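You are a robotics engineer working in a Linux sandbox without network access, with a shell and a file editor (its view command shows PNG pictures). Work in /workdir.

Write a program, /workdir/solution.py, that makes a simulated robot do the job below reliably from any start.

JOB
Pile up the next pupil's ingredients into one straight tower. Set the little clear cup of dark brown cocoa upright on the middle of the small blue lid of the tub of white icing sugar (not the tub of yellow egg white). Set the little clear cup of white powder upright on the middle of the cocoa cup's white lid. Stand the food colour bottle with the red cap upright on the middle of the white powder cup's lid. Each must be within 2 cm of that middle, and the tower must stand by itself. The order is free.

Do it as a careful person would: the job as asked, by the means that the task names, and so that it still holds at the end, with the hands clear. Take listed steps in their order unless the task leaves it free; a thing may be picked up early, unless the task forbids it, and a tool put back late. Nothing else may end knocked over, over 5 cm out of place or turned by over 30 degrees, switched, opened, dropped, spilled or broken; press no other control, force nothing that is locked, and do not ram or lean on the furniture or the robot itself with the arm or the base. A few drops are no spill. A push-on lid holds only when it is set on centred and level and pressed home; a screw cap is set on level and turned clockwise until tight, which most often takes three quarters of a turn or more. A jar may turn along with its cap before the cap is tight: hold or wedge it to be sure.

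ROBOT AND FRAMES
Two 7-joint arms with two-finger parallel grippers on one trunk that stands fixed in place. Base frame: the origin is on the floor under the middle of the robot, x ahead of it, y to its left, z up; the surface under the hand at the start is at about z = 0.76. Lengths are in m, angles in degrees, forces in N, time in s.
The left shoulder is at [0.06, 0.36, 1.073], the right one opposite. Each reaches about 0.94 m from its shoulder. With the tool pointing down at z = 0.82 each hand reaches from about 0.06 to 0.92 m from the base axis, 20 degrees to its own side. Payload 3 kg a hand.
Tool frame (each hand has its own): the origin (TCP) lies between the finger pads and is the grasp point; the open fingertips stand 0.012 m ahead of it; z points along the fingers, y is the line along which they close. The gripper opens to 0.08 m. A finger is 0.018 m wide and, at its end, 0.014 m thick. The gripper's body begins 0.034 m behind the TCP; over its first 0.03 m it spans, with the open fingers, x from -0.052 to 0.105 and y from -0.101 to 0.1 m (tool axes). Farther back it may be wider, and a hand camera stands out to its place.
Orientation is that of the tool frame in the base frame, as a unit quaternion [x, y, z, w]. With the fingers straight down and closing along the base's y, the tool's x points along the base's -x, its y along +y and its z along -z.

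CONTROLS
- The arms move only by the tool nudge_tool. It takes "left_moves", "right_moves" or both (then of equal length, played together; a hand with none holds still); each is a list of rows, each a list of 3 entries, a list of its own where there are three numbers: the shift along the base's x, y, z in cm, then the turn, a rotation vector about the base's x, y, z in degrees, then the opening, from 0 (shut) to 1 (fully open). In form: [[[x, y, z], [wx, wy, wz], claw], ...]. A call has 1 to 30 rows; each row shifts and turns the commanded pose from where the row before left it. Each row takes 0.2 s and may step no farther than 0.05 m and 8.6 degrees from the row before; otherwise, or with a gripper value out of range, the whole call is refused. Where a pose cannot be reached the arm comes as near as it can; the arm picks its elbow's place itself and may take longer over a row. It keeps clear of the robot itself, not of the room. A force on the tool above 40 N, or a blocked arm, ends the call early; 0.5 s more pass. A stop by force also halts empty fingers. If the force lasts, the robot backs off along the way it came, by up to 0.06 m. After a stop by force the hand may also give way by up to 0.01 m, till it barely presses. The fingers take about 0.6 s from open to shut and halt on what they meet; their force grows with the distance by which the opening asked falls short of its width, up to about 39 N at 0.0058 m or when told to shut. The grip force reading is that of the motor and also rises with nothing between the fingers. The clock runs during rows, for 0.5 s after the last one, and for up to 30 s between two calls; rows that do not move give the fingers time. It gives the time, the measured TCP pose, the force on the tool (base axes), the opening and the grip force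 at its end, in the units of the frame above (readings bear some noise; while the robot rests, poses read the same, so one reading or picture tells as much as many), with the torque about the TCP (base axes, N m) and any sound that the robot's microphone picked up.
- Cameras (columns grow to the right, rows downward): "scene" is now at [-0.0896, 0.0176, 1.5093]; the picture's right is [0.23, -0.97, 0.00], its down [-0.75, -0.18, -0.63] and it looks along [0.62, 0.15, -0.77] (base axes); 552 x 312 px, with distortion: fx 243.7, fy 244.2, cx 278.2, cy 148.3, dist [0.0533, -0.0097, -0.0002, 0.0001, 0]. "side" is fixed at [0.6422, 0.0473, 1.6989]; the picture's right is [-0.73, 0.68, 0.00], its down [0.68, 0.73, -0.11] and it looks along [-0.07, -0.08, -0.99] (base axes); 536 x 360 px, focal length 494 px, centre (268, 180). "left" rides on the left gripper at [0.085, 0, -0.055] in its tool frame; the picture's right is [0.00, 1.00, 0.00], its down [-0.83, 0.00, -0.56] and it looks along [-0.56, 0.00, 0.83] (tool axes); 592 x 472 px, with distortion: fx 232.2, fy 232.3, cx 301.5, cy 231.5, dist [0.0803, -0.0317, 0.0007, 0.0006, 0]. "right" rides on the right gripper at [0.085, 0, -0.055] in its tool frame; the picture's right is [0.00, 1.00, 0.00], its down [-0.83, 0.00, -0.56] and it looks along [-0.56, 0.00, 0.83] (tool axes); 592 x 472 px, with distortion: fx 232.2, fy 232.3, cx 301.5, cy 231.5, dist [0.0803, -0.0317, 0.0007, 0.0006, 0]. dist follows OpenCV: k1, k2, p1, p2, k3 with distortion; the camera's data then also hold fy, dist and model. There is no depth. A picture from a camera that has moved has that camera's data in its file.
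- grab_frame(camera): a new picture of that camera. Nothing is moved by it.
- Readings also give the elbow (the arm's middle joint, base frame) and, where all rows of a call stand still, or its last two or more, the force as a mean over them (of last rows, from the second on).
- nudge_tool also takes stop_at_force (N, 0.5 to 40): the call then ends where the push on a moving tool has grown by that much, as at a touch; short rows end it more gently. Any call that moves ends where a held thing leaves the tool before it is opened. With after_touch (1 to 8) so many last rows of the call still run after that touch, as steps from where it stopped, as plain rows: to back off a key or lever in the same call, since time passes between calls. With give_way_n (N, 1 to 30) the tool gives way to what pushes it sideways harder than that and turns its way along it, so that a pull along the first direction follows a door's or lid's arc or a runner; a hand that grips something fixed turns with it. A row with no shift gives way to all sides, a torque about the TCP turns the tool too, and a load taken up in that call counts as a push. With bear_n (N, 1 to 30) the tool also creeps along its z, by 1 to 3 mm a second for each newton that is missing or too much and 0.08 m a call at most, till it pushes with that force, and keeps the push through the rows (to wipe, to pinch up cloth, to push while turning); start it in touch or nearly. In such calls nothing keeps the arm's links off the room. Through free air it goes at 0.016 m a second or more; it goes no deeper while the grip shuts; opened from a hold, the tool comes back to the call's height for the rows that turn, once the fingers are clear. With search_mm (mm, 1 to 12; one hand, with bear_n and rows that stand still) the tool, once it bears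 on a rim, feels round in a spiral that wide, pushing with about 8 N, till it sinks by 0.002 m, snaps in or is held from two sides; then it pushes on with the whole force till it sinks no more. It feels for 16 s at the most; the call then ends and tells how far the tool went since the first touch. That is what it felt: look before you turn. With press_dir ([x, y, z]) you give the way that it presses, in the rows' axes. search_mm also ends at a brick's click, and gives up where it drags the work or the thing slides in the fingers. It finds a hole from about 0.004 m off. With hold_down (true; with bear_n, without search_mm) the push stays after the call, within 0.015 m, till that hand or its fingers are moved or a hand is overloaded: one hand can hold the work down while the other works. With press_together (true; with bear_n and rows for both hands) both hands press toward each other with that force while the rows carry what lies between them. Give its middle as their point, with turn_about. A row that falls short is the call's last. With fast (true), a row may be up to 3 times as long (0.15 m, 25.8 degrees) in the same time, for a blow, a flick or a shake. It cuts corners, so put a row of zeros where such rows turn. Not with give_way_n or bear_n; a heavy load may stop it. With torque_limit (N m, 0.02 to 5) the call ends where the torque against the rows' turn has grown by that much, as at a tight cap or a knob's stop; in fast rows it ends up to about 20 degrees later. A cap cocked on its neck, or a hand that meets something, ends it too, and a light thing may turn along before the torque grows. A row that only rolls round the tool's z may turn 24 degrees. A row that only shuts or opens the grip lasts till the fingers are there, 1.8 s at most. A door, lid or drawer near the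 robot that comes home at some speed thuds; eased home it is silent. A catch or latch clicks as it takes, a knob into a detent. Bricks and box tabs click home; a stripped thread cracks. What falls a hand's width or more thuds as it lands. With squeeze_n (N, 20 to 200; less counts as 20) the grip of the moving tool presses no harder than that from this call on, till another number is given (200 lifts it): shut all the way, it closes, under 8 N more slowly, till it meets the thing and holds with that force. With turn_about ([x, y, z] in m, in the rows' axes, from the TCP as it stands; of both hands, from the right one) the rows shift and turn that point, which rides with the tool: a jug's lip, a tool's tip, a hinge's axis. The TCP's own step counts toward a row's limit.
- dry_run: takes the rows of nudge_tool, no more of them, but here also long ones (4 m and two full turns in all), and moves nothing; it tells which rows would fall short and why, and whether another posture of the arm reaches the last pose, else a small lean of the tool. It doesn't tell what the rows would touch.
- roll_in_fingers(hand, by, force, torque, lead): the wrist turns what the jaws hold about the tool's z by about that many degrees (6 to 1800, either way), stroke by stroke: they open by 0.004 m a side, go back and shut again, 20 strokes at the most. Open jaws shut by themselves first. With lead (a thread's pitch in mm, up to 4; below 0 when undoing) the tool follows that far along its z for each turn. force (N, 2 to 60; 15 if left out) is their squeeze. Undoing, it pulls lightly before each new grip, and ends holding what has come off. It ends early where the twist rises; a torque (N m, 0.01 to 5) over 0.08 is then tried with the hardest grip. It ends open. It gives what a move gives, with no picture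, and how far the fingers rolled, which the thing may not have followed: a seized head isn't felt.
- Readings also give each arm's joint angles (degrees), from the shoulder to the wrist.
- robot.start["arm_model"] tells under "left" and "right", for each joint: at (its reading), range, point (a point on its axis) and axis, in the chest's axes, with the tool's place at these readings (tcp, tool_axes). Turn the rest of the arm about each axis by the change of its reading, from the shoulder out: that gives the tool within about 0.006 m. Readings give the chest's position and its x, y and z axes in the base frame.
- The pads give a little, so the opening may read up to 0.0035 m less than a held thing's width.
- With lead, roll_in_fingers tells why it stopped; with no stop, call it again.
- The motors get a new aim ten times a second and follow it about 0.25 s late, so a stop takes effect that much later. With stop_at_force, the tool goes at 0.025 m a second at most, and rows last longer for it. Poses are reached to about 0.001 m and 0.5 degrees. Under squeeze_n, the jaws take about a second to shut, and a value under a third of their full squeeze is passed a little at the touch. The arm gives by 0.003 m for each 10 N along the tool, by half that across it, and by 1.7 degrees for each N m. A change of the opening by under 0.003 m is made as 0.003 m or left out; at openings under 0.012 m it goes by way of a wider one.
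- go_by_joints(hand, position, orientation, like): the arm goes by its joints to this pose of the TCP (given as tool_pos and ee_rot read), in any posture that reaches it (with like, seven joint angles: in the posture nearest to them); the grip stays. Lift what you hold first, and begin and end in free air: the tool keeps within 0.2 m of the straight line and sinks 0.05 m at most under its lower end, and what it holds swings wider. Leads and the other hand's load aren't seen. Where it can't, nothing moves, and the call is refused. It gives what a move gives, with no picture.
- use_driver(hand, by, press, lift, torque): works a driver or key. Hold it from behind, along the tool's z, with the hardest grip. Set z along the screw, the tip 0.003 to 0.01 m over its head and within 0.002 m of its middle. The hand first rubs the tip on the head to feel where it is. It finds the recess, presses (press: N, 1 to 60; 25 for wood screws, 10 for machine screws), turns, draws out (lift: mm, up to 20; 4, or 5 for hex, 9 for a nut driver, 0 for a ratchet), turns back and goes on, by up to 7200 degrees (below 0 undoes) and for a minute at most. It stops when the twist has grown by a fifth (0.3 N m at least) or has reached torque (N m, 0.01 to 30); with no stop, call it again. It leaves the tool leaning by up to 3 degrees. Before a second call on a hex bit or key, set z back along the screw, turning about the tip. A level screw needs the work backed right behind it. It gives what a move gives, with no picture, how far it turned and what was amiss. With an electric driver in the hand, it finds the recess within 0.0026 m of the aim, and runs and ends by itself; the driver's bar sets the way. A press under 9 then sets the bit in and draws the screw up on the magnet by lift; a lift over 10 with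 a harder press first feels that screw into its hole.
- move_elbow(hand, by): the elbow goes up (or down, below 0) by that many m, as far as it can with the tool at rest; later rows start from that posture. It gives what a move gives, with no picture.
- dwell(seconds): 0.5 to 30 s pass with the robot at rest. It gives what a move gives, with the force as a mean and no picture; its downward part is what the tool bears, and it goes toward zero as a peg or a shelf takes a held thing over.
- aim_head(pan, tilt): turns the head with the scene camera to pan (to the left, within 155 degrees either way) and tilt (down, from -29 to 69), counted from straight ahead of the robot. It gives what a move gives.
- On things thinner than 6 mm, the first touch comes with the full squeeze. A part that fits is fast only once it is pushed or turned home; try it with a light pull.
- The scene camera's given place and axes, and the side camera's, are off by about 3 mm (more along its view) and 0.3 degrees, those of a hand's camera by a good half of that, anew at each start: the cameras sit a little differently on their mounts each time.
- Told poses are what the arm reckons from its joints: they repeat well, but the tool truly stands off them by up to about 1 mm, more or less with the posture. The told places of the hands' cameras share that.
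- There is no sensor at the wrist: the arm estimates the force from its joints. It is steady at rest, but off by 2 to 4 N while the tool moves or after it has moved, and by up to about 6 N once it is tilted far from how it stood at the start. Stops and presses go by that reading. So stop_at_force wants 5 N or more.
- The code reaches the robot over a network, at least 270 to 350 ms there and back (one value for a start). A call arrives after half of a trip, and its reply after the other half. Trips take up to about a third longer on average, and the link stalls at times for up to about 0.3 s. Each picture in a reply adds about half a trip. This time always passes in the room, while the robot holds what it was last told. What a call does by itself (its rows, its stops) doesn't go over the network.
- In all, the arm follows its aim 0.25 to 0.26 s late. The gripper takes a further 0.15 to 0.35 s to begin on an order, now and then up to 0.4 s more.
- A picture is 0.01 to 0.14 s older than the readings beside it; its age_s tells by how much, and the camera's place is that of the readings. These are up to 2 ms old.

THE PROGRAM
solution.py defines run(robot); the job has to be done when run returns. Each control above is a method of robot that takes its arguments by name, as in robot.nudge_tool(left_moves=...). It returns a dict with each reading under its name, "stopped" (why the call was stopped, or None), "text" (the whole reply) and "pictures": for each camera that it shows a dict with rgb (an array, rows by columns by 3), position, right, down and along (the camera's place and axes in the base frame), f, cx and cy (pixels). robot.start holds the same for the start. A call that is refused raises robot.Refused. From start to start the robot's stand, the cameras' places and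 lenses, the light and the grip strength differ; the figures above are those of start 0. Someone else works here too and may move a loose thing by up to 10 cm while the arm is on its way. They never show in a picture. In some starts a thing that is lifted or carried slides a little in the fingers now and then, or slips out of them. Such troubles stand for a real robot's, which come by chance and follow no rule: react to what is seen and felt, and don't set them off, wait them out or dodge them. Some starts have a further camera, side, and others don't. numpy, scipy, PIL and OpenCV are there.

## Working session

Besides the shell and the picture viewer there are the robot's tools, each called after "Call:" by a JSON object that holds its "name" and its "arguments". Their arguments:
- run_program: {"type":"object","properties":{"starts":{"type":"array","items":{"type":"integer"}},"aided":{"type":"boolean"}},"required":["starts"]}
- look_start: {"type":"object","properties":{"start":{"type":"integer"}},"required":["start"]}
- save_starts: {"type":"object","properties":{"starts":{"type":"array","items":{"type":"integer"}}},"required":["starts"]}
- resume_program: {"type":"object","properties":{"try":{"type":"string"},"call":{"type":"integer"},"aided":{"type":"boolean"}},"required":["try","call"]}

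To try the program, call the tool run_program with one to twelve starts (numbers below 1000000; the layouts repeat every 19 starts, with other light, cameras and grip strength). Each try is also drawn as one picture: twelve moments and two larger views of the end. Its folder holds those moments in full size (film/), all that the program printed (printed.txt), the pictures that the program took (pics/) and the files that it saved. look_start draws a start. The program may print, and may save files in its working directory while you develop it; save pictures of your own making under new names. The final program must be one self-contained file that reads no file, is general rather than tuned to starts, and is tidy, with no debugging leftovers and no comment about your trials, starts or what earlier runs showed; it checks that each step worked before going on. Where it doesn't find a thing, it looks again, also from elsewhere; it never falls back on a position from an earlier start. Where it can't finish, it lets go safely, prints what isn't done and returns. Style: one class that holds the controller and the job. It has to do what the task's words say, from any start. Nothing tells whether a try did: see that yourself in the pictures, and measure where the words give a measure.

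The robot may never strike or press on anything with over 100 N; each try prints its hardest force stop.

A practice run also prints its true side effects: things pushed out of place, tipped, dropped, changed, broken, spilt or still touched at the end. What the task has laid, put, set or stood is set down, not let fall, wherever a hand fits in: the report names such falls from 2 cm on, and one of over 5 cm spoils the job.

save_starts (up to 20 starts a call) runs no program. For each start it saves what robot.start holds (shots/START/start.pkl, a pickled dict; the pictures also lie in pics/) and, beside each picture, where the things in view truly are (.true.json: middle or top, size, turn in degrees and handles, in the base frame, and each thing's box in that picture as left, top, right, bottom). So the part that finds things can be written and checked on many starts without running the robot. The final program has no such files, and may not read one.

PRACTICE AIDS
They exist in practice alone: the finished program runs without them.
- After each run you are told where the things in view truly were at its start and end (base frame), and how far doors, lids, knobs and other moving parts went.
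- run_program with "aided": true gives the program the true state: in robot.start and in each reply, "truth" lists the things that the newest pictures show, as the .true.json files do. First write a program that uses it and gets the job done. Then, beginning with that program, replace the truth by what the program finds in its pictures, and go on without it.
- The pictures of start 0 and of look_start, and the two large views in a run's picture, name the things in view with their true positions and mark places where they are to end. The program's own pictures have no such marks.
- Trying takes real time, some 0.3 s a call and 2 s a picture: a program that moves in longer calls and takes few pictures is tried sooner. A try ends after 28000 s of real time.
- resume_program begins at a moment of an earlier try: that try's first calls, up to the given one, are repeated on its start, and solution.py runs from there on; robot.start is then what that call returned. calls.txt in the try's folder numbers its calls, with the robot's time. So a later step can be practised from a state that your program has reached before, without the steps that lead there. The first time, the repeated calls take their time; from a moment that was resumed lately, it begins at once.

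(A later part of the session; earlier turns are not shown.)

```bash
cd /workdir && cmp solution.py main_v5.py && echo same && wc -l solution.py && ls runs | tail -15 && ls runs/027_start300 && cat solution.py | sed -n 1,380p
```

```text
same
723 solution.py
026_start202
026_start204
026_start206
026_start207
026_start209
027_start300
027_start301
027_start302
027_start303
027_start304
027_start305
027_start306
027_start307
027_start308
027_start309
calls.txt
film
film.png
pics
printed.txt
solution.py
"""Stacks the cocoa cup, the white powder cup and the red-capped bottle on the icing sugar tub.

The job goes in rounds: look over the table, check the tower, fetch the next thing and set it
down by touch. A step that fails ends its round, and the next round looks from elsewhere.

A pose is [x, y, z, yaw, tilt, roll] in m and degrees. With all angles at zero the fingers point
down and the hand's camera is on the robot's side; a positive tilt swings the fingers forward.
The place of a thing is that of its foot, the middle of its underside.
"""
from itertools import product
from types import SimpleNamespace

import cv2
import numpy as np
from scipy.ndimage import map_coordinates
from scipy.spatial.transform import Rotation

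UP = np.array([0.0, 0.0, 1.0])
FINGERS_DOWN = Rotation.from_quat([0, 1, 0, 0])
SHOULDERS = {"left": np.array([0.06, 0.36]), "right": np.array([0.06, -0.36])}
FULL_OPENING = 0.08
SQUEEZE = 20
REACH = 0.92
PARK_X, PARK_Y, PARK_Z = 0.39, 0.39, 1.08

TABLE = 0.76
TUB_HEIGHT = 0.059
WORK_MIDDLE, WORK_HALF = np.array([0.64, 0.0, TABLE]), 0.44
SPARE_ROOM = np.array([0.5, -0.18, TABLE])  # Round here a free spot is sought for a fallen bottle.
LEAN = -35  # The tilt with which the hand takes a lying bottle by its cap.
OFF_MIDDLE = 0.012  # A thing farther than this from the middle of its lid is set again.
MOST_SLIDE = 0.008  # A thing that has slid farther in the fingers is put back and taken anew.
GOOD_MATCH = 0.45  # The least score of a thing that is looked at from close by.
ROUNDS = 18

# Each outlook is a pose for the look over the table and a swing for the closer looks.
OUTLOOKS = [([0.56, -0.08, 1.07, 10, 0, 0], 0), ([0.50, 0.03, 1.07, 15, 0, 0], 20),
            ([0.56, -0.25, 1.07, 5, 0, 0], -20), ([0.42, -0.10, 1.07, 5, -10, 0], 35),
            ([0.60, -0.05, 1.02, 15, 5, 0], -35)]

# Points on the underside, the fingers and the front of the open hand, with a margin (tool frame).
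# The fingertips come lowest and count threefold.
HAND_POINTS = np.array(
    [(x, y, -0.03) for x in np.arange(-0.06, 0.116, 0.0125) for y in np.arange(-0.11, 0.111, 0.0125)
     if x < 0.045 or abs(y) < 0.036]
    + list(product((-0.012, 0, 0.012), (-0.06, -0.05, -0.04, 0.04, 0.05, 0.06), [-0.01] + 3 * [0.008]))
    + list(product([-0.06], np.arange(-0.05, 0.051, 0.0125), np.arange(-0.16, -0.04, 0.02))))

# The colour maps of a picture. BARE is the tablecloth, OPEN the cloth or a blue lid.
WHITE, BLUE, RED, YELLOW, BARE, OPEN, LIGHT = range(7)


def ring(profile, angles):
    """Points at each (radius, height) round a thing's axis; angle 0 faces the camera."""
    cos, sin = np.cos(np.radians(angles)), np.sin(np.radians(angles))
    return np.vstack([np.stack(np.broadcast_arrays(r * cos, r * sin, z), -1) for r, z in profile])


def rim(edges, angles, side):
    """Points just inside (-1) or outside (1) a lid's outline: its top edge far, its low edge near."""
    radius, z = (np.interp(np.cos(np.radians(angles)), [-0.4, 0.5], ends) for ends in zip(*edges))
    return ring([(radius + side * gap, z) for gap in (0.0015, 0.003, 0.005)], angles)


# A shape has parts (points, colour map, value wanted there) and the least score that counts.
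ALL_ROUND, FAR_SIDE = np.arange(5, 360, 10), np.arange(55, 310, 10)
FRONT, BACK = np.arange(-60, 61, 30), np.arange(120, 241, 30)
TUB_LID, CUP_LID = [(0.0508, 0.061), (0.0538, 0.054)], [(0.0263, 0.031), (0.0284, 0.026)]
CAP_FLANKS = [(ring([(0.012, 0.074), (0.015, 0.074), (0.012, 0.082), (0.015, 0.082)], [angle]), RED, 0)
              for angle in (90, 270)]
SHOULDER = (ring([(0.0155, 0.055), (0.014, 0.058)], FRONT), WHITE, 1)
TUB = SimpleNamespace(least=0.56, parts=[
    (rim(TUB_LID, ALL_ROUND, -1), BLUE, 1),
    (rim(TUB_LID, ALL_ROUND, 1), BLUE, 0),
    (ring([(0.045, 0.015), (0.045, 0.03)], FRONT), YELLOW, 0)])
CUP = SimpleNamespace(least=0.28, parts=[
    (ring([(0.008, 0.031), (0.018, 0.031)], ALL_ROUND[::4]), WHITE, 1),
    (rim(CUP_LID, FAR_SIDE, -1), WHITE, 1),
    *[(rim(CUP_LID, sector, 1), WHITE, 0) for sector in np.array_split(FAR_SIDE, 3)],
    (ring([(0.04, 0.03), (0.05, 0.03)], FAR_SIDE), OPEN, 1)])
BOTTLE = SimpleNamespace(least=0.33, parts=[
    (np.vstack([ring([(0.01, 0.073), (0.01, 0.08)], FRONT),
                ring([(0.005, 0.086), (0.0075, 0.086)], BACK)]), RED, 1),
    (ring([(0.0105, 0.086), (0.0135, 0.086)], BACK), RED, 0),
    SHOULDER, *CAP_FLANKS])
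LYING_BOTTLE = SimpleNamespace(least=0.2, parts=[
    (ring([(0.01, 0.073), (0.01, 0.078), (0.01, 0.083)], FRONT), RED, 1),
    (ring([(0.016, 0.045)], FRONT), RED, 1),
    (ring([(0.016, 0.003), (0.016, 0.008)], FRONT), BARE, 0),
    (ring([(0.02, z) for z in (0.005, 0.015, 0.025, 0.05)], [90, 270]), BARE, 1),
    SHOULDER, *CAP_FLANKS])
BOTTLE_RADIUS, CAP_MIDDLE = 0.016, 0.078

# The things in their order from below. The pads must not catch in the lower edge of a lid or cap:
# they hold a cup by its wall, under the lid, and the bottle well over cap and neck.
PORTION_CUP = dict(shape=CUP, height=0.030, grip=0.0164, widths=(0.045, 0.054))
COCOA = SimpleNamespace(name="the cocoa cup", **PORTION_CUP)
POWDER = SimpleNamespace(name="the white powder cup", **PORTION_CUP)
COLOUR = SimpleNamespace(name="the red food colour bottle", shape=BOTTLE, height=0.086, grip=0.0745,
                         widths=(0.017, 0.024))
THINGS = [COCOA, POWDER, COLOUR]
FALLEN = SimpleNamespace(name="the fallen bottle", grip=CAP_MIDDLE, widths=(0.017, 0.035))


class TowerBuilder:
    """The controller and the job. A step that fails raises RuntimeError."""

    def __init__(self, robot):
        self.robot = robot
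        self.readings = dict(robot.start)
        self.hand = "right"
        self.aims = {hand: self.measured(hand) for hand in SHOULDERS}
        self.claws = {hand: 1.0 for hand in SHOULDERS}
        self.tint_counts = {hand: np.zeros((200, 200)) for hand in SHOULDERS}
        self.views = []  # The pictures of this round.
        self.swing = 0
        self.bumps = []  # The grasps on the way to which the hand met something.
        self.held = None
        self.tub = None
        self.laid = 0  # The most things that can be on the tower.
        self.done = 0  # The things that were seen in their place.
        self.offsets = np.zeros((len(THINGS) + 1, 3))  # Of each lid's middle from the tub's.

    # ---------------------------------------------------------------- the job

    def build(self):
        setbacks = 0
        self.attempt(self.clear_hands)
        for _ in range(ROUNDS):
            if not self.attempt(self.play_round, *OUTLOOKS[setbacks % len(OUTLOOKS)]):
                setbacks += 1
            if self.done == len(THINGS):
                break
        if not any(self.attempt(self.put_back) for _ in range(2)):
            self.attempt(self.let_go)
        if not any(self.attempt(self.clear_hands) for _ in range(2)):
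            print("Not done: the hands could not be cleared.")
        for thing in THINGS[self.done:]:
            print(f"Not done: {thing.name} was not seen in its place on the tower.")
        if self.done == len(THINGS):
            print("The tower stands.")

    def attempt(self, step, *arguments):
        try:
            step(*arguments)
        except (RuntimeError, self.robot.Refused) as trouble:
            print(f"Setback: {trouble}")
            return False
        return True

    def play_round(self, viewpoint, swing):
        self.put_back()
        self.views, self.swing = [], swing
        self.use("right")
        self.travel(np.array(viewpoint, float))
        overview = self.look()
        self.tub = self.locate(overview, TUB, WORK_MIDDLE, WORK_HALF, "the icing sugar tub")
        foot = self.check_tower()
        if self.done == len(THINGS):
            return
        thing = THINGS[self.done]
        if foot is None:
            foot = self.find_bottle(overview) if thing is COLOUR else self.find_cup(overview, thing)
        if foot is not None:
            self.pick(thing, foot)
            self.place()

    def clear_hands(self):
        self.use("left" if self.hand == "right" else "right")
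        self.park()

    def seat(self, level):
        """The middle of the lid that the thing of this level is to stand on."""
        height = TUB_HEIGHT + sum(thing.height for thing in THINGS[:level])
        return self.tub + self.offsets[level] + height * UP

    def check_tower(self):
        """Counts the things in their place; returns the top one's foot if it is off the middle."""
        if not self.laid:
            return None
        self.use(self.hand_for(self.tub))
        behind = 0.02 if THINGS[self.laid - 1] is COLOUR else -0.045
        self.travel(self.vantage(self.tub, behind, max(self.safe_height(), TABLE + 0.21), -5))
        view = self.look()
        self.tub = self.locate(view, TUB, self.tub, 0.03, "the tub under the tower")
        tops = [(score, level, foot) for level in range(self.laid)
                for score, foot in self.find(view, THINGS[level].shape, self.seat(level), 0.044)]
        if not tops:
            self.done = 0
            return None
        _, self.done, foot = max(tops, key=lambda top: top[0])
        if np.linalg.norm(foot - self.seat(self.done)) > OFF_MIDDLE:
            print(f"Setting {THINGS[self.done].name} again: it is off the middle.")
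            return foot
        self.done += 1
        self.offsets[self.done, :2] = (foot - self.tub)[:2]
        return None

    def find_cup(self, overview, thing):
        """While both cups are on the table, the cocoa is the one with the darker content."""
        feet = [foot for _, foot in self.find(overview, CUP, WORK_MIDDLE, WORK_HALF, count=5)
                if not self.behind_tower(overview, foot)]
        if thing is POWDER and feet:
            return feet[0]
        cups = []
        for foot in feet:
            cups += self.inspect_cup(foot)
            if len(cups) == 2:
                (dark, cocoa), (light, _) = sorted(cups, key=lambda cup: cup[0])
                if not light - dark > 0.08:
                    raise RuntimeError("the two cups look alike")
                return cocoa
        raise RuntimeError(f"{thing.name} is not in sight")

    def behind_tower(self, view, foot):
        """Whether a lid seen at this place is really the one on top of the tower."""
        lid, top = foot + COCOA.height * UP, self.seat(self.done)
        sight = view["position"] - lid
        return np.linalg.norm(lid + sight * (top - lid)[2] / sight[2] - top) < 0.04

    def inspect_cup(self, foot):
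        """Looks at a cup's wall from low down; returns [(its brightness, the foot)] or []."""
        def blocked(swing):
            eye = self.vantage(foot, 0.3, TABLE + 0.17, 0, swing)[:3]
            across = np.cross(eye - foot, UP) / 0.3
            lines = [np.linspace(foot, eye, 30)[4:18] + gap * across for gap in (-0.025, 0, 0.025)]
            return self.clutter(np.vstack(lines)) + abs(swing) / 20

        swing = min((0, -20, 20, -40, 40), key=blocked)
        self.travel(self.vantage(foot, 0.2, self.safe_height(), 10, swing))
        view = self.look()
        cups = []
        for _, foot in self.find(view, CUP, foot, 0.02):
            wall = [self.read(view, ring([(0.021, z)], np.arange(-45, 46, 15)), LIGHT, foot)
                    for z in (0.002, 0.005, 0.008, 0.011)]
            cups.append((np.min(wall) / self.read(view, CUP.parts[0][0], LIGHT, foot)[0], foot))
        return cups

    def find_bottle(self, overview):
        """Returns the foot of the standing bottle, or None if it had to be raised off its side."""
        standing = self.find(overview, BOTTLE, WORK_MIDDLE, WORK_HALF)
        lying = self.find_lying(overview, WORK_MIDDLE, WORK_HALF)
        if lying and not (standing and standing[0][0] > lying[0][0]):
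            print(f"Picking up {COLOUR.name}: it lies on its side.")
            self.raise_bottle(*lying[0][1:])
            return None
        if not standing:
            raise RuntimeError(f"{COLOUR.name} is not in sight")
        return standing[0][1]

    def raise_bottle(self, cap, heading):
        """Takes the lying bottle by its cap, turns it a quarter and stands it on a free spot.

        Where the hand can't lean over the cap, it takes the body and lays it where there is room.
        """
        self.use(self.hand_for(cap + 0.1 * self.direction(heading)))
        self.travel(self.vantage(SPARE_ROOM, 0.0, PARK_Z, -15))
        self.look()
        self.travel(self.vantage(cap, 0.0, self.safe_height() + 0.03, -10))
        cap, heading = self.locate_lying(cap, 0.03)
        grasp = self.grasp_for_lying(cap, heading)
        self.travel(self.at_height(grasp, cap[2] + 0.07))
        spots = [spot for spot in self.grid(SPARE_ROOM, 0.08, 0.04) if np.linalg.norm(spot - self.tub) > 0.19]
        if grasp[4] == LEAN:
            grasp[:2] = self.locate_lying(cap, 0.012)[0][:2]
            options = [self.standing_option(spot) for spot in spots]
        else:
            options = [self.lying_option(*way, grasp, cap) for way in product(spots, (-10, -55, -100))]
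        self.grip(FALLEN, grasp)
        self.lift()
        goal = self.choose(options)
        self.cross(goal)
        self.set_down(goal)

    def grasp_for_lying(self, cap, heading):
        """Near the tower the fingers may close askew: the body then turns into line with them."""
        ahead, axis, cap = self.heading(cap), self.direction(heading), cap + 0.002 * UP
        turns = [(heading - ahead + flip + 180) % 360 - 180 for flip in (0, 180)]
        options = [(self.pose(cap, ahead + turns[0], LEAN), 0)]
        for back, turn, skew, tilt in product((0.035, 0.05, 0.065), turns, (-40, 0, 40), (-15, 0, 15)):
            options.append((self.pose(cap - back * axis, ahead + turn + skew, tilt),
                            20 + abs(turn) / 30 + abs(skew) / 4 + abs(tilt) / 15))
        return self.choose([(pose, cost) for pose, cost in options
                            if abs(pose[3] - ahead) < 125 and self.clears_tower(pose)])

    def standing_option(self, spot):
        """The hand comes in from the side: straight ahead, its wrist can't bend up far enough."""
        room = ring([(0.03, 0.01), (0.07, 0.01)], ALL_ROUND)
        return (self.pose(spot + CAP_MIDDLE * UP, self.heading(spot) + 35, LEAN + 90),
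                self.clutter(spot + room) + 30 * np.linalg.norm(spot - SPARE_ROOM))

    def lying_option(self, spot, turn, grasp, cap):
        """Lays the bottle with its cap turned so far; the cost is that of taking it by the cap next."""
        yaw, middle, to_cap = self.heading(spot) + turn, self.at_height(spot, grasp[2]), cap - grasp[:3]
        flip = 0 if to_cap @ self.direction(grasp[3]) > 0 else 180
        next_grasp = self.pose(middle + np.linalg.norm(to_cap) * self.direction(yaw), yaw, LEAN)
        return (self.pose(middle, yaw + flip, grasp[4]),
                self.hindrance(next_grasp) + 30 * np.linalg.norm(spot - SPARE_ROOM))

    def pick(self, thing, foot):
        self.use(self.hand_for(foot))
        self.travel(self.vantage(foot, 0.06, foot[2] + thing.height + 0.14, 10))
        foot = self.locate(self.look(), thing.shape, foot, 0.024, thing.name)
        grasp = self.choose([(self.pose(foot + thing.grip * UP, self.heading(foot) + turn, tilt),
                              abs(turn) / 15 + (tilt / 7) ** 2)
                             for turn in range(-90, 91, 15) for tilt in (0, 7, 14, 21)])
        self.travel(self.at_height(grasp, foot[2] + thing.height + 0.035))
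        foot = self.locate(self.look(), thing.shape, foot, 0.012, thing.name)
        grasp[:2] = foot[:2]
        self.grip(thing, grasp)
        if thing is COLOUR:
            feet = self.grid(foot, 0.008, 0.0005)
            seen = feet[self.match(self.look(), BOTTLE, feet).argmax()]
            tool = self.measured()
            self.held.foot_in_tool = self.orientation(tool).inv().apply(seen - tool[:3])
        self.lift()

    def grip(self, thing, grasp):
        self.move(self.at_height(grasp, self.aims[self.hand][2]))
        if self.move(grasp, step=0.006, touch=8):
            self.bumps.append(grasp)
            raise RuntimeError(f"the hand met something on its way down to {thing.name}")
        self.require_at(grasp)
        self.set_claw([0.0], squeeze_n=SQUEEZE)
        if not thing.widths[0] < self.opening() < thing.widths[1]:
            raise RuntimeError(f"the fingers did not close on {thing.name}")
        self.held = SimpleNamespace(thing=thing, origin=grasp, width=self.opening(), slide=0.0,
                                    foot_in_tool=None)

    def lift(self):
        for height, step in ((self.held.origin[2] + 0.015, 0.005), (self.safe_height(), 0.015)):
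            self.move(self.at_height(self.held.origin, max(height, self.aims[self.hand][2])), step)
            self.check_hold()
            if self.held.slide > MOST_SLIDE:
                raise RuntimeError(f"{self.held.thing.name} slid in the fingers")

    def check_hold(self, view=None):
        """Makes sure that the thing is still held, and sees how far the bottle has slid."""
        held = self.held
        if not self.gripping():
            raise RuntimeError(f"{held.thing.name} slipped out of the fingers")
        if held.foot_in_tool is not None:
            tool, slides = self.measured(), np.arange(-0.004, 0.024, 0.0005)
            feet = tool[:3] + self.orientation(tool).apply(held.foot_in_tool) - np.outer(slides, UP)
            scores = self.match(view or self.look(), BOTTLE, feet)
            if scores.max() < 0.1:
                raise RuntimeError(f"{held.thing.name} is not seen upright between the fingers")
            held.slide = slides[scores.argmax()]

    def place(self):
        """Aims halfway between the middles of the lid below and the tub, to keep the tower straight."""
        grip, tilt = self.held.thing.grip * UP, self.held.origin[4]
        goal = self.choose([(self.pose(self.seat(self.done) + grip, self.heading(self.tub) + turn, tilt),
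                             abs(turn) / 5) for turn in range(-45, 46, 15)])
        for _ in range(3):
            self.cross(goal)
            view = self.look()
            self.check_hold(view)
            self.tub = self.locate(view, TUB, self.tub, 0.12, "the tub under the hand")
            goal[:3] = self.seat(self.done) - self.offsets[self.done] / 2 + grip
            if np.linalg.norm((goal - self.measured())[:2]) < 0.01:
                self.laid = max(self.laid, self.done + 1)
                self.set_down(goal)
                return
        raise RuntimeError("the hand does not get over the tub")

    def set_down(self, goal):
        """Lowers the held thing till it touches and lets go. A touch at an odd height is felt again."""
        expected = goal[2] + self.held.slide
        over = self.at_height(goal, self.aims[self.hand][2])
        self.move(over)
        self.require_at(over)
        self.move(self.at_height(goal, min(expected + 0.008, over[2])), step=0.004, touch=8)
        felt = expected
        for _ in range(4):
            touched = self.move(self.at_height(goal, expected - 0.01), step=0.001, touch=5)
            if not self.gripping():
                raise RuntimeError(f"{self.held.thing.name} slipped out on the way down")
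            height = self.measured()[2]
            if not touched or height > expected + 0.022:
```

```bash
cd /workdir && sed -n 380,730p solution.py
```

```text
            if not touched or height > expected + 0.022:
                break
            if abs(height - felt) < 0.0025:
                self.release()
                return
            felt = height
            self.move(self.at_height(goal, height + 0.005), step=0.003)
        raise RuntimeError(f"no footing was felt for {self.held.thing.name}")

    def release(self):
        """Eases the grip, lifts the fingertips over the rim of the lid below, opens and rises."""
        claw = self.opening() / FULL_OPENING
        self.set_claw([claw + ease for ease in (0.02, 0.02, 0.06, 0.12, 0.2)])
        self.held = None
        self.move(self.at_height(self.aims[self.hand], self.measured()[2] + 0.003))
        self.set_claw([1.0])
        self.rise()

    def put_back(self):
        """Frees the hand after a setback: a thing that is still held goes back where it was."""
        if self.held:
            self.set_claw([0.0])  # A grip that has gone slack may still have the thing.
        if self.held and self.gripping():
            self.cross(self.held.origin)
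            self.set_down(self.held.origin)
        elif self.claws[self.hand] < 1:
            self.release()

    def let_go(self):
        """Lowers the hand where it is till its load rests on something, and opens it."""
        if self.held:
            self.move(self.at_height(self.aims[self.hand], TABLE + self.held.thing.grip), 0.002, touch=8)
        self.release()

    # ---------------------------------------------------------------- choosing poses

    @staticmethod
    def pose(position, yaw, tilt):
        return np.array([*position, yaw, tilt, 0.0])

    @staticmethod
    def at_height(pose, z):
        return np.array([*pose[:2], z, *pose[3:]])

    @staticmethod
    def orientation(pose):
        return Rotation.from_euler("ZYX", pose[..., 3:] * [1, -1, 1], degrees=True) * FINGERS_DOWN

    @staticmethod
    def direction(heading):
        angle = np.radians(heading)
        return np.stack([np.cos(angle), np.sin(angle), 0 * angle], -1)

    @staticmethod
    def hand_for(point):
        """The right hand, unless the point is far for it and nearer to the left one."""
        left, right = (np.linalg.norm(point[:2] - SHOULDERS[hand]) for hand in ("left", "right"))
        return "left" if right > max(left, 0.72) else "right"

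    def heading(self, point):
        x, y = point[:2] - SHOULDERS[self.hand]
        return np.degrees(np.arctan2(y, x))

    def vantage(self, point, behind, z, tilt, swing=0):
        """A pose that faces a point from some way behind it."""
        yaw = self.heading(point) + self.swing + swing
        return self.at_height(self.pose(point - behind * self.direction(yaw), yaw, tilt), z)

    def safe_height(self):
        """The height at which the hand and its load pass over the bottles and the tower."""
        tallest = max(COLOUR.height, TUB_HEIGHT + sum(thing.height for thing in THINGS[:self.laid]))
        return TABLE + tallest + 0.035 + (self.held.thing.grip if self.held else 0.018)

    def clutter(self, points):
        """How many of the points no picture of this round shows free, with bare cloth behind them."""
        free = np.fmax.reduce([self.sample(view, points, BARE) for view in self.views])
        return np.sum(1 - np.nan_to_num(free))

    def clears_tower(self, pose):
        x, y, z = (pose[:3] + self.orientation(pose).apply(HAND_POINTS) - self.tub).T
        return np.all(np.hypot(x, y) > np.where(z < TUB_HEIGHT, 0.052, 0.03))

    def hindrance(self, pose):
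        """The cost of a pose: clutter where the hand would be, a stretched arm, earlier bumps."""
        axes = self.orientation(pose)
        points = pose[:3] + axes.apply(HAND_POINTS)
        wrist = pose[:2] - axes.apply([0, 0, 0.18])[:2]
        stretch = max(0.0, np.linalg.norm(wrist - SHOULDERS[self.hand]) - 0.765)
        bumps = sum(np.all(abs(pose - bump)[:4] < [0.02, 0.02, 0.02, 20]) for bump in self.bumps)
        return self.clutter(points[points[:, 2] < TABLE + 0.125]) + stretch / 0.004 + 30 * bumps

    def choose(self, options):
        """Of (pose, cost) options, the reachable one with the least cost and hindrance."""
        options = [(pose, cost + self.hindrance(pose)) for pose, cost in options if abs(pose[3]) < 165]
        for pose, _ in sorted(options, key=lambda option: option[1])[:20]:
            over = self.at_height(pose, max(pose[2], self.safe_height()))
            rows = self.rows(self.aims[self.hand], over, 12) + self.rows(over, pose, 3)
            if "fall short" not in self.robot.dry_run(**{f"{self.hand}_moves": rows})["text"]:
                return pose
        raise RuntimeError(f"the {self.hand} hand has no way to the place")

    # ---------------------------------------------------------------- moving

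    def measured(self, hand=None):
        hand = hand or self.hand
        turn = Rotation.from_quat(self.readings[f"{hand}_ee_rot"]) * FINGERS_DOWN.inv()
        return np.append(self.readings[f"{hand}_tool_pos"], turn.as_euler("ZYX", degrees=True) * [1, -1, 1])

    def opening(self):
        return self.readings[f"{self.hand}_gripper_width"]

    def gripping(self):
        return abs(self.opening() - self.held.width) < 0.004 and self.readings[f"{self.hand}_grasp_force"] > 8

    def is_at(self, pose):
        here = self.measured()
        turn = self.orientation(here) * self.orientation(pose).inv()
        return np.linalg.norm((here - pose)[:3]) < 0.004 and np.degrees(turn.magnitude()) < 2

    def require_at(self, pose):
        if not self.is_at(pose):
            raise RuntimeError(f"the {self.hand} hand fell short of its aim")

    def rows(self, start, goal, count):
        poses = np.linspace(start, goal, count + 1)
        shifts = np.diff(poses[:, :3], axis=0) * 100
        turns = (self.orientation(poses[1:]) * self.orientation(poses[:-1]).inv()).as_rotvec(degrees=True)
        return [[shift.tolist(), turn.tolist(), self.claws[self.hand]] for shift, turn in zip(shifts, turns)]

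    def nudge(self, rows, **options):
        self.readings.update(self.robot.nudge_tool(**{f"{self.hand}_moves": rows}, **options))
        return self.readings["stopped"]

    def move(self, goal, step=0.045, touch=None):
        """Goes straight to a pose, `step` m a row. With `touch` (N) it tells whether it was stopped."""
        start = self.aims[self.hand]
        shift, turn = np.linalg.norm((goal - start).reshape(2, 3), axis=1)
        rows, stopped = self.rows(start, goal, int(max(shift / step, turn / 7)) + 1), None
        while rows and not stopped:
            stopped = self.nudge(rows[:30], **({"stop_at_force": touch} if touch else {}))
            rows = rows[30:]
        self.aims[self.hand] = goal.copy() if not stopped and self.is_at(goal) else self.measured()
        if stopped and not touch:
            raise RuntimeError(stopped)
        return bool(stopped)

    def set_claw(self, claws, **options):
        claws = [min(1.0, claw) for claw in claws]
        self.claws[self.hand] = claws[-1]
        if self.nudge([[[0, 0, 0], [0, 0, 0], claw] for claw in claws], **options):
            self.aims[self.hand] = self.measured()

    def rise(self):
        here = self.aims[self.hand]
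        if here[2] < self.safe_height() - 0.002:
            self.move(self.at_height(here, self.safe_height()), step=0.015)

    def cross(self, goal):
        """Goes over the things on the table to above a pose."""
        if not self.is_at(self.at_height(goal, self.measured()[2])):
            self.rise()
            self.move(self.at_height(goal, max(goal[2], self.safe_height())), 0.025 if self.held else 0.045)

    def travel(self, goal):
        """Brings the empty hand to a pose; from its parking place it first goes sideways."""
        if self.is_at(self.parking()):
            self.move(self.pose([PARK_X, goal[1], PARK_Z], 0, 0))
        self.cross(goal)
        if not self.is_at(goal):
            self.move(goal, step=0.03)

    def parking(self):
        return self.pose([PARK_X, np.copysign(PARK_Y, SHOULDERS[self.hand][1]), PARK_Z], 0, 0)

    def park(self):
        """Draws the hand back toward the robot and then to its own side."""
        if not self.is_at(self.parking()):
            self.cross(self.pose([PARK_X, self.aims[self.hand][1], PARK_Z], 0, 0))
            self.move(self.parking())

    def use(self, hand):
        if hand != self.hand:
            self.park()
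            self.hand = hand

    # ---------------------------------------------------------------- seeing

    def look(self):
        """Takes a picture with the working hand and adds its colour maps."""
        self.readings.update(self.robot.grab_frame(camera=self.hand))
        view = dict(self.readings["pictures"][self.hand])
        rgb = cv2.GaussianBlur(np.asarray(view["rgb"], np.float32), (0, 0), 1.0)
        hidden = self.hand_mask(view)
        green, blue = self.tints(rgb, hidden)
        light = rgb.mean(2) / np.median(rgb[~hidden])
        brightest_near = cv2.dilate(light, np.ones((15, 15))) + 1e-6

        def ramp(value, none, full):
            return np.clip((value - none) / (full - none), 0, 1)

        maps = np.empty((7, *hidden.shape), np.float32)
        maps[WHITE] = (ramp(green, 0.01, 0.07) * ramp(green, 0.2, 0.14) * ramp(abs(blue - 0.03), 0.2, 0.1)
                       * ramp(light, 0.25, 0.4) * ramp(light / brightest_near, 0.5, 0.7))
        maps[BLUE] = ramp(blue, 0.08, 0.24) * ramp(green, 0.25, 0.15)
        maps[RED] = ramp(green, -0.07, -0.25)
        maps[YELLOW] = ramp(green, 0.1, 0.2) * ramp(blue, -0.2, -0.4)
        maps[BARE] = ramp(np.hypot(green, blue / 2), 0.05, 0.025)
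        maps[OPEN] = np.maximum(maps[BARE], maps[BLUE])
        maps[LIGHT] = light
        maps[:, hidden] = np.nan
        view["maps"] = maps
        self.views.append(view)
        return view

    def hand_mask(self, view):
        """The pixels that the hand's own fingers and body cover."""
        tool, inner = self.measured(), self.opening() / 2
        tip = [(-0.001, -0.007), (-0.001, 0.013), (0.016, -0.007), (0.016, 0.013)]
        link = [(0.002, -0.003), (0.014, -0.003), (0.014, -0.036), (0.038, -0.036)]

        def pixels(points):
            in_room = tool[:3] + self.orientation(tool).apply(points)
            return np.stack(self.project(view, in_room), -1).astype(np.int32)

        mask = np.zeros(np.shape(view["rgb"])[:2], np.uint8)
        for outline in (tip, link):
            for side in (-1, 1):
                corners = [(x, side * (inner + y), z) for x in (-0.011, 0.011) for y, z in outline]
                cv2.fillConvexPoly(mask, cv2.convexHull(pixels(corners)), 1)
        mask[pixels([0.023, 0, -0.034])[1]:] = 1
        return mask > 0

    def tints(self, rgb, hidden):
        """How much greener and bluer each pixel is than the tablecloth, the camera's commonest colour."""
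        log, clipped = np.log(rgb + 8), rgb > 250
        plain = log[~hidden & ~clipped.any(2) & (rgb.min(2) > 50)]
        counts = self.tint_counts[self.hand]
        counts += np.histogram2d(*(plain[:, ::2] - plain[:, 1:2]).T, bins=200, range=[(-0.5, 0.5)] * 2)[0]
        peak = np.unravel_index(cv2.GaussianBlur(counts, (0, 0), 2).argmax(), counts.shape)
        log = log - np.insert((np.array(peak) - 99.5) / 200, 1, 0)
        # A clipped channel is at least as bright as the others; where green is clipped, all is white.
        log = np.maximum(log, np.where(clipped, np.inf, log).min(2, keepdims=True).clip(max=6))
        r, g, b = np.moveaxis(log, -1, 0)
        return np.where(clipped[..., 1], 0.08, g - (r + b) / 2), np.where(clipped[..., 1], 0.03, b - r)

    @staticmethod
    def project(view, points):
        axes = np.array([view["right"], view["down"], view["along"]])
        x, y, z = np.moveaxis((points - view["position"]) @ axes.T, -1, 0)
        x, y = x / np.maximum(z, 1e-6), y / np.maximum(z, 1e-6)
        k1, k2, p1, p2, k3 = view.get("dist", np.zeros(5))
        r2 = np.minimum(x * x + y * y, 2.5)
        scale = 1 + r2 * (k1 + r2 * (k2 + r2 * k3))
        x, y = (x * scale + 2 * p1 * x * y + p2 * (r2 + 2 * x * x),
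                y * scale + 2 * p2 * x * y + p1 * (r2 + 2 * y * y))
        return view["f"] * x + view["cx"], view.get("fy", view["f"]) * y + view["cy"]

    def sample(self, view, points, colour):
        """A colour map's values at points in the room; NaN where the picture doesn't show them."""
        column, row = self.project(view, points)
        return map_coordinates(view["maps"][colour], [row, column], order=1, cval=np.nan)

    def read(self, view, points, colour, feet, axes=UP):
        """The mean of a colour map over a shape's points, for each of the shape's places."""
        feet = np.atleast_2d(feet)
        axes = np.broadcast_to(axes, feet.shape)
        sides = np.cross(axes, view["position"] - feet)
        sides /= np.linalg.norm(sides, axis=1, keepdims=True) + 1e-9
        frames = np.stack([np.cross(sides, axes), sides, axes], 1)
        values = self.sample(view, feet[:, None] + points @ frames, colour)
        seen = np.isfinite(values).sum(1)
        return np.where(seen > 0.55 * len(points), np.nansum(values, 1) / np.maximum(seen, 1), np.nan)

    def match(self, view, shape, feet, axes=UP):
        """Scores from 0 to 1. The first part has to be in sight; others that aren't cost a little.

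        As the camera's place is least sure along its view, the shape is tried at three depths.
        """
        sights = feet + shape.parts[0][0][:, 2].mean() * axes - view["position"]
        sights /= np.linalg.norm(sights, axis=1, keepdims=True)
        scores = []
        for depth in (-0.006, 0, 0.006):
            fits = [1 - abs(wanted - self.read(view, points, colour, feet + depth * sights, axes))
                    for points, colour, wanted in shape.parts]
            scores.append(np.nan_to_num(fits[0]) * np.prod(np.nan_to_num(fits[1:], nan=0.7), axis=0))
        return np.max(scores, axis=0)

    @staticmethod
    def grid(middle, half, step):
        """A level square of places."""
        steps = np.arange(-half, half + step / 2, step)
        return middle + np.stack(np.broadcast_arrays(steps[:, None], steps, 0.0), -1).reshape(-1, 3)

    @staticmethod
    def in_reach(places):
        distances = [np.linalg.norm(places[:, :2] - point, axis=1) for point in SHOULDERS.values()]
        return places[np.minimum(*distances) < REACH]

    def find(self, view, shape, middle, half, count=1):
        """The best (score, foot) of an upright shape within a square, best first."""
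        points, colour, _ = shape.parts[0]
        feet = self.in_reach(self.grid(middle, half, 0.004))
        feet = feet[self.read(view, points[::len(points) // 8], colour, feet) > 0.4]
        scores, found = self.match(view, shape, feet), []
        while len(feet) and len(found) < count + 2:
            foot = feet[scores.argmax()]
            apart = np.linalg.norm(feet - foot, axis=1) > 0.04
            feet, scores = feet[apart], scores[apart]
            for step in (0.001, 0.0003):
                near = self.grid(foot, 4 * step, step)
                fine = self.match(view, shape, near)
                foot = near[fine.argmax()]
            found.append((fine.max(), foot))
        return sorted((hit for hit in found if hit[0] > shape.least), key=lambda hit: -hit[0])[:count]

    def locate(self, view, shape, middle, half, name):
        found = self.find(view, shape, middle, half)
        if not found or found[0][0] < GOOD_MATCH:
            raise RuntimeError(f"{name} is not where it was looked for")
        return found[0][1]

    def find_lying(self, view, middle, half):
        """Looks for the bottle on its side; returns [(score, its cap, the cap's heading)] or []."""
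        caps = self.in_reach(self.grid(self.at_height(middle, TABLE + BOTTLE_RADIUS), half, 0.003))
        caps, headings = caps[self.sample(view, caps, RED) > 0.6], np.arange(0, 360, 6)
        if not len(caps):
            return []
        for _ in range(2):
            caps, headings = np.repeat(caps, len(headings), axis=0), np.tile(headings, len(caps))
            axes = self.direction(headings)
            scores = self.match(view, LYING_BOTTLE, caps - CAP_MIDDLE * axes, axes)
            cap, heading = caps[scores.argmax()], headings[scores.argmax()]
            caps, headings = self.grid(cap, 0.003, 0.0005), heading + np.arange(-6, 7)
        return [(scores.max(), cap, heading)] if scores.max() > LYING_BOTTLE.least else []

    def locate_lying(self, cap, half):
        found = self.find_lying(self.look(), cap, half)
        if not found or found[0][0] < GOOD_MATCH:
            raise RuntimeError(f"{COLOUR.name} does not lie where it was looked for")
        return found[0][1:]


def run(robot):
    TowerBuilder(robot).build()
```

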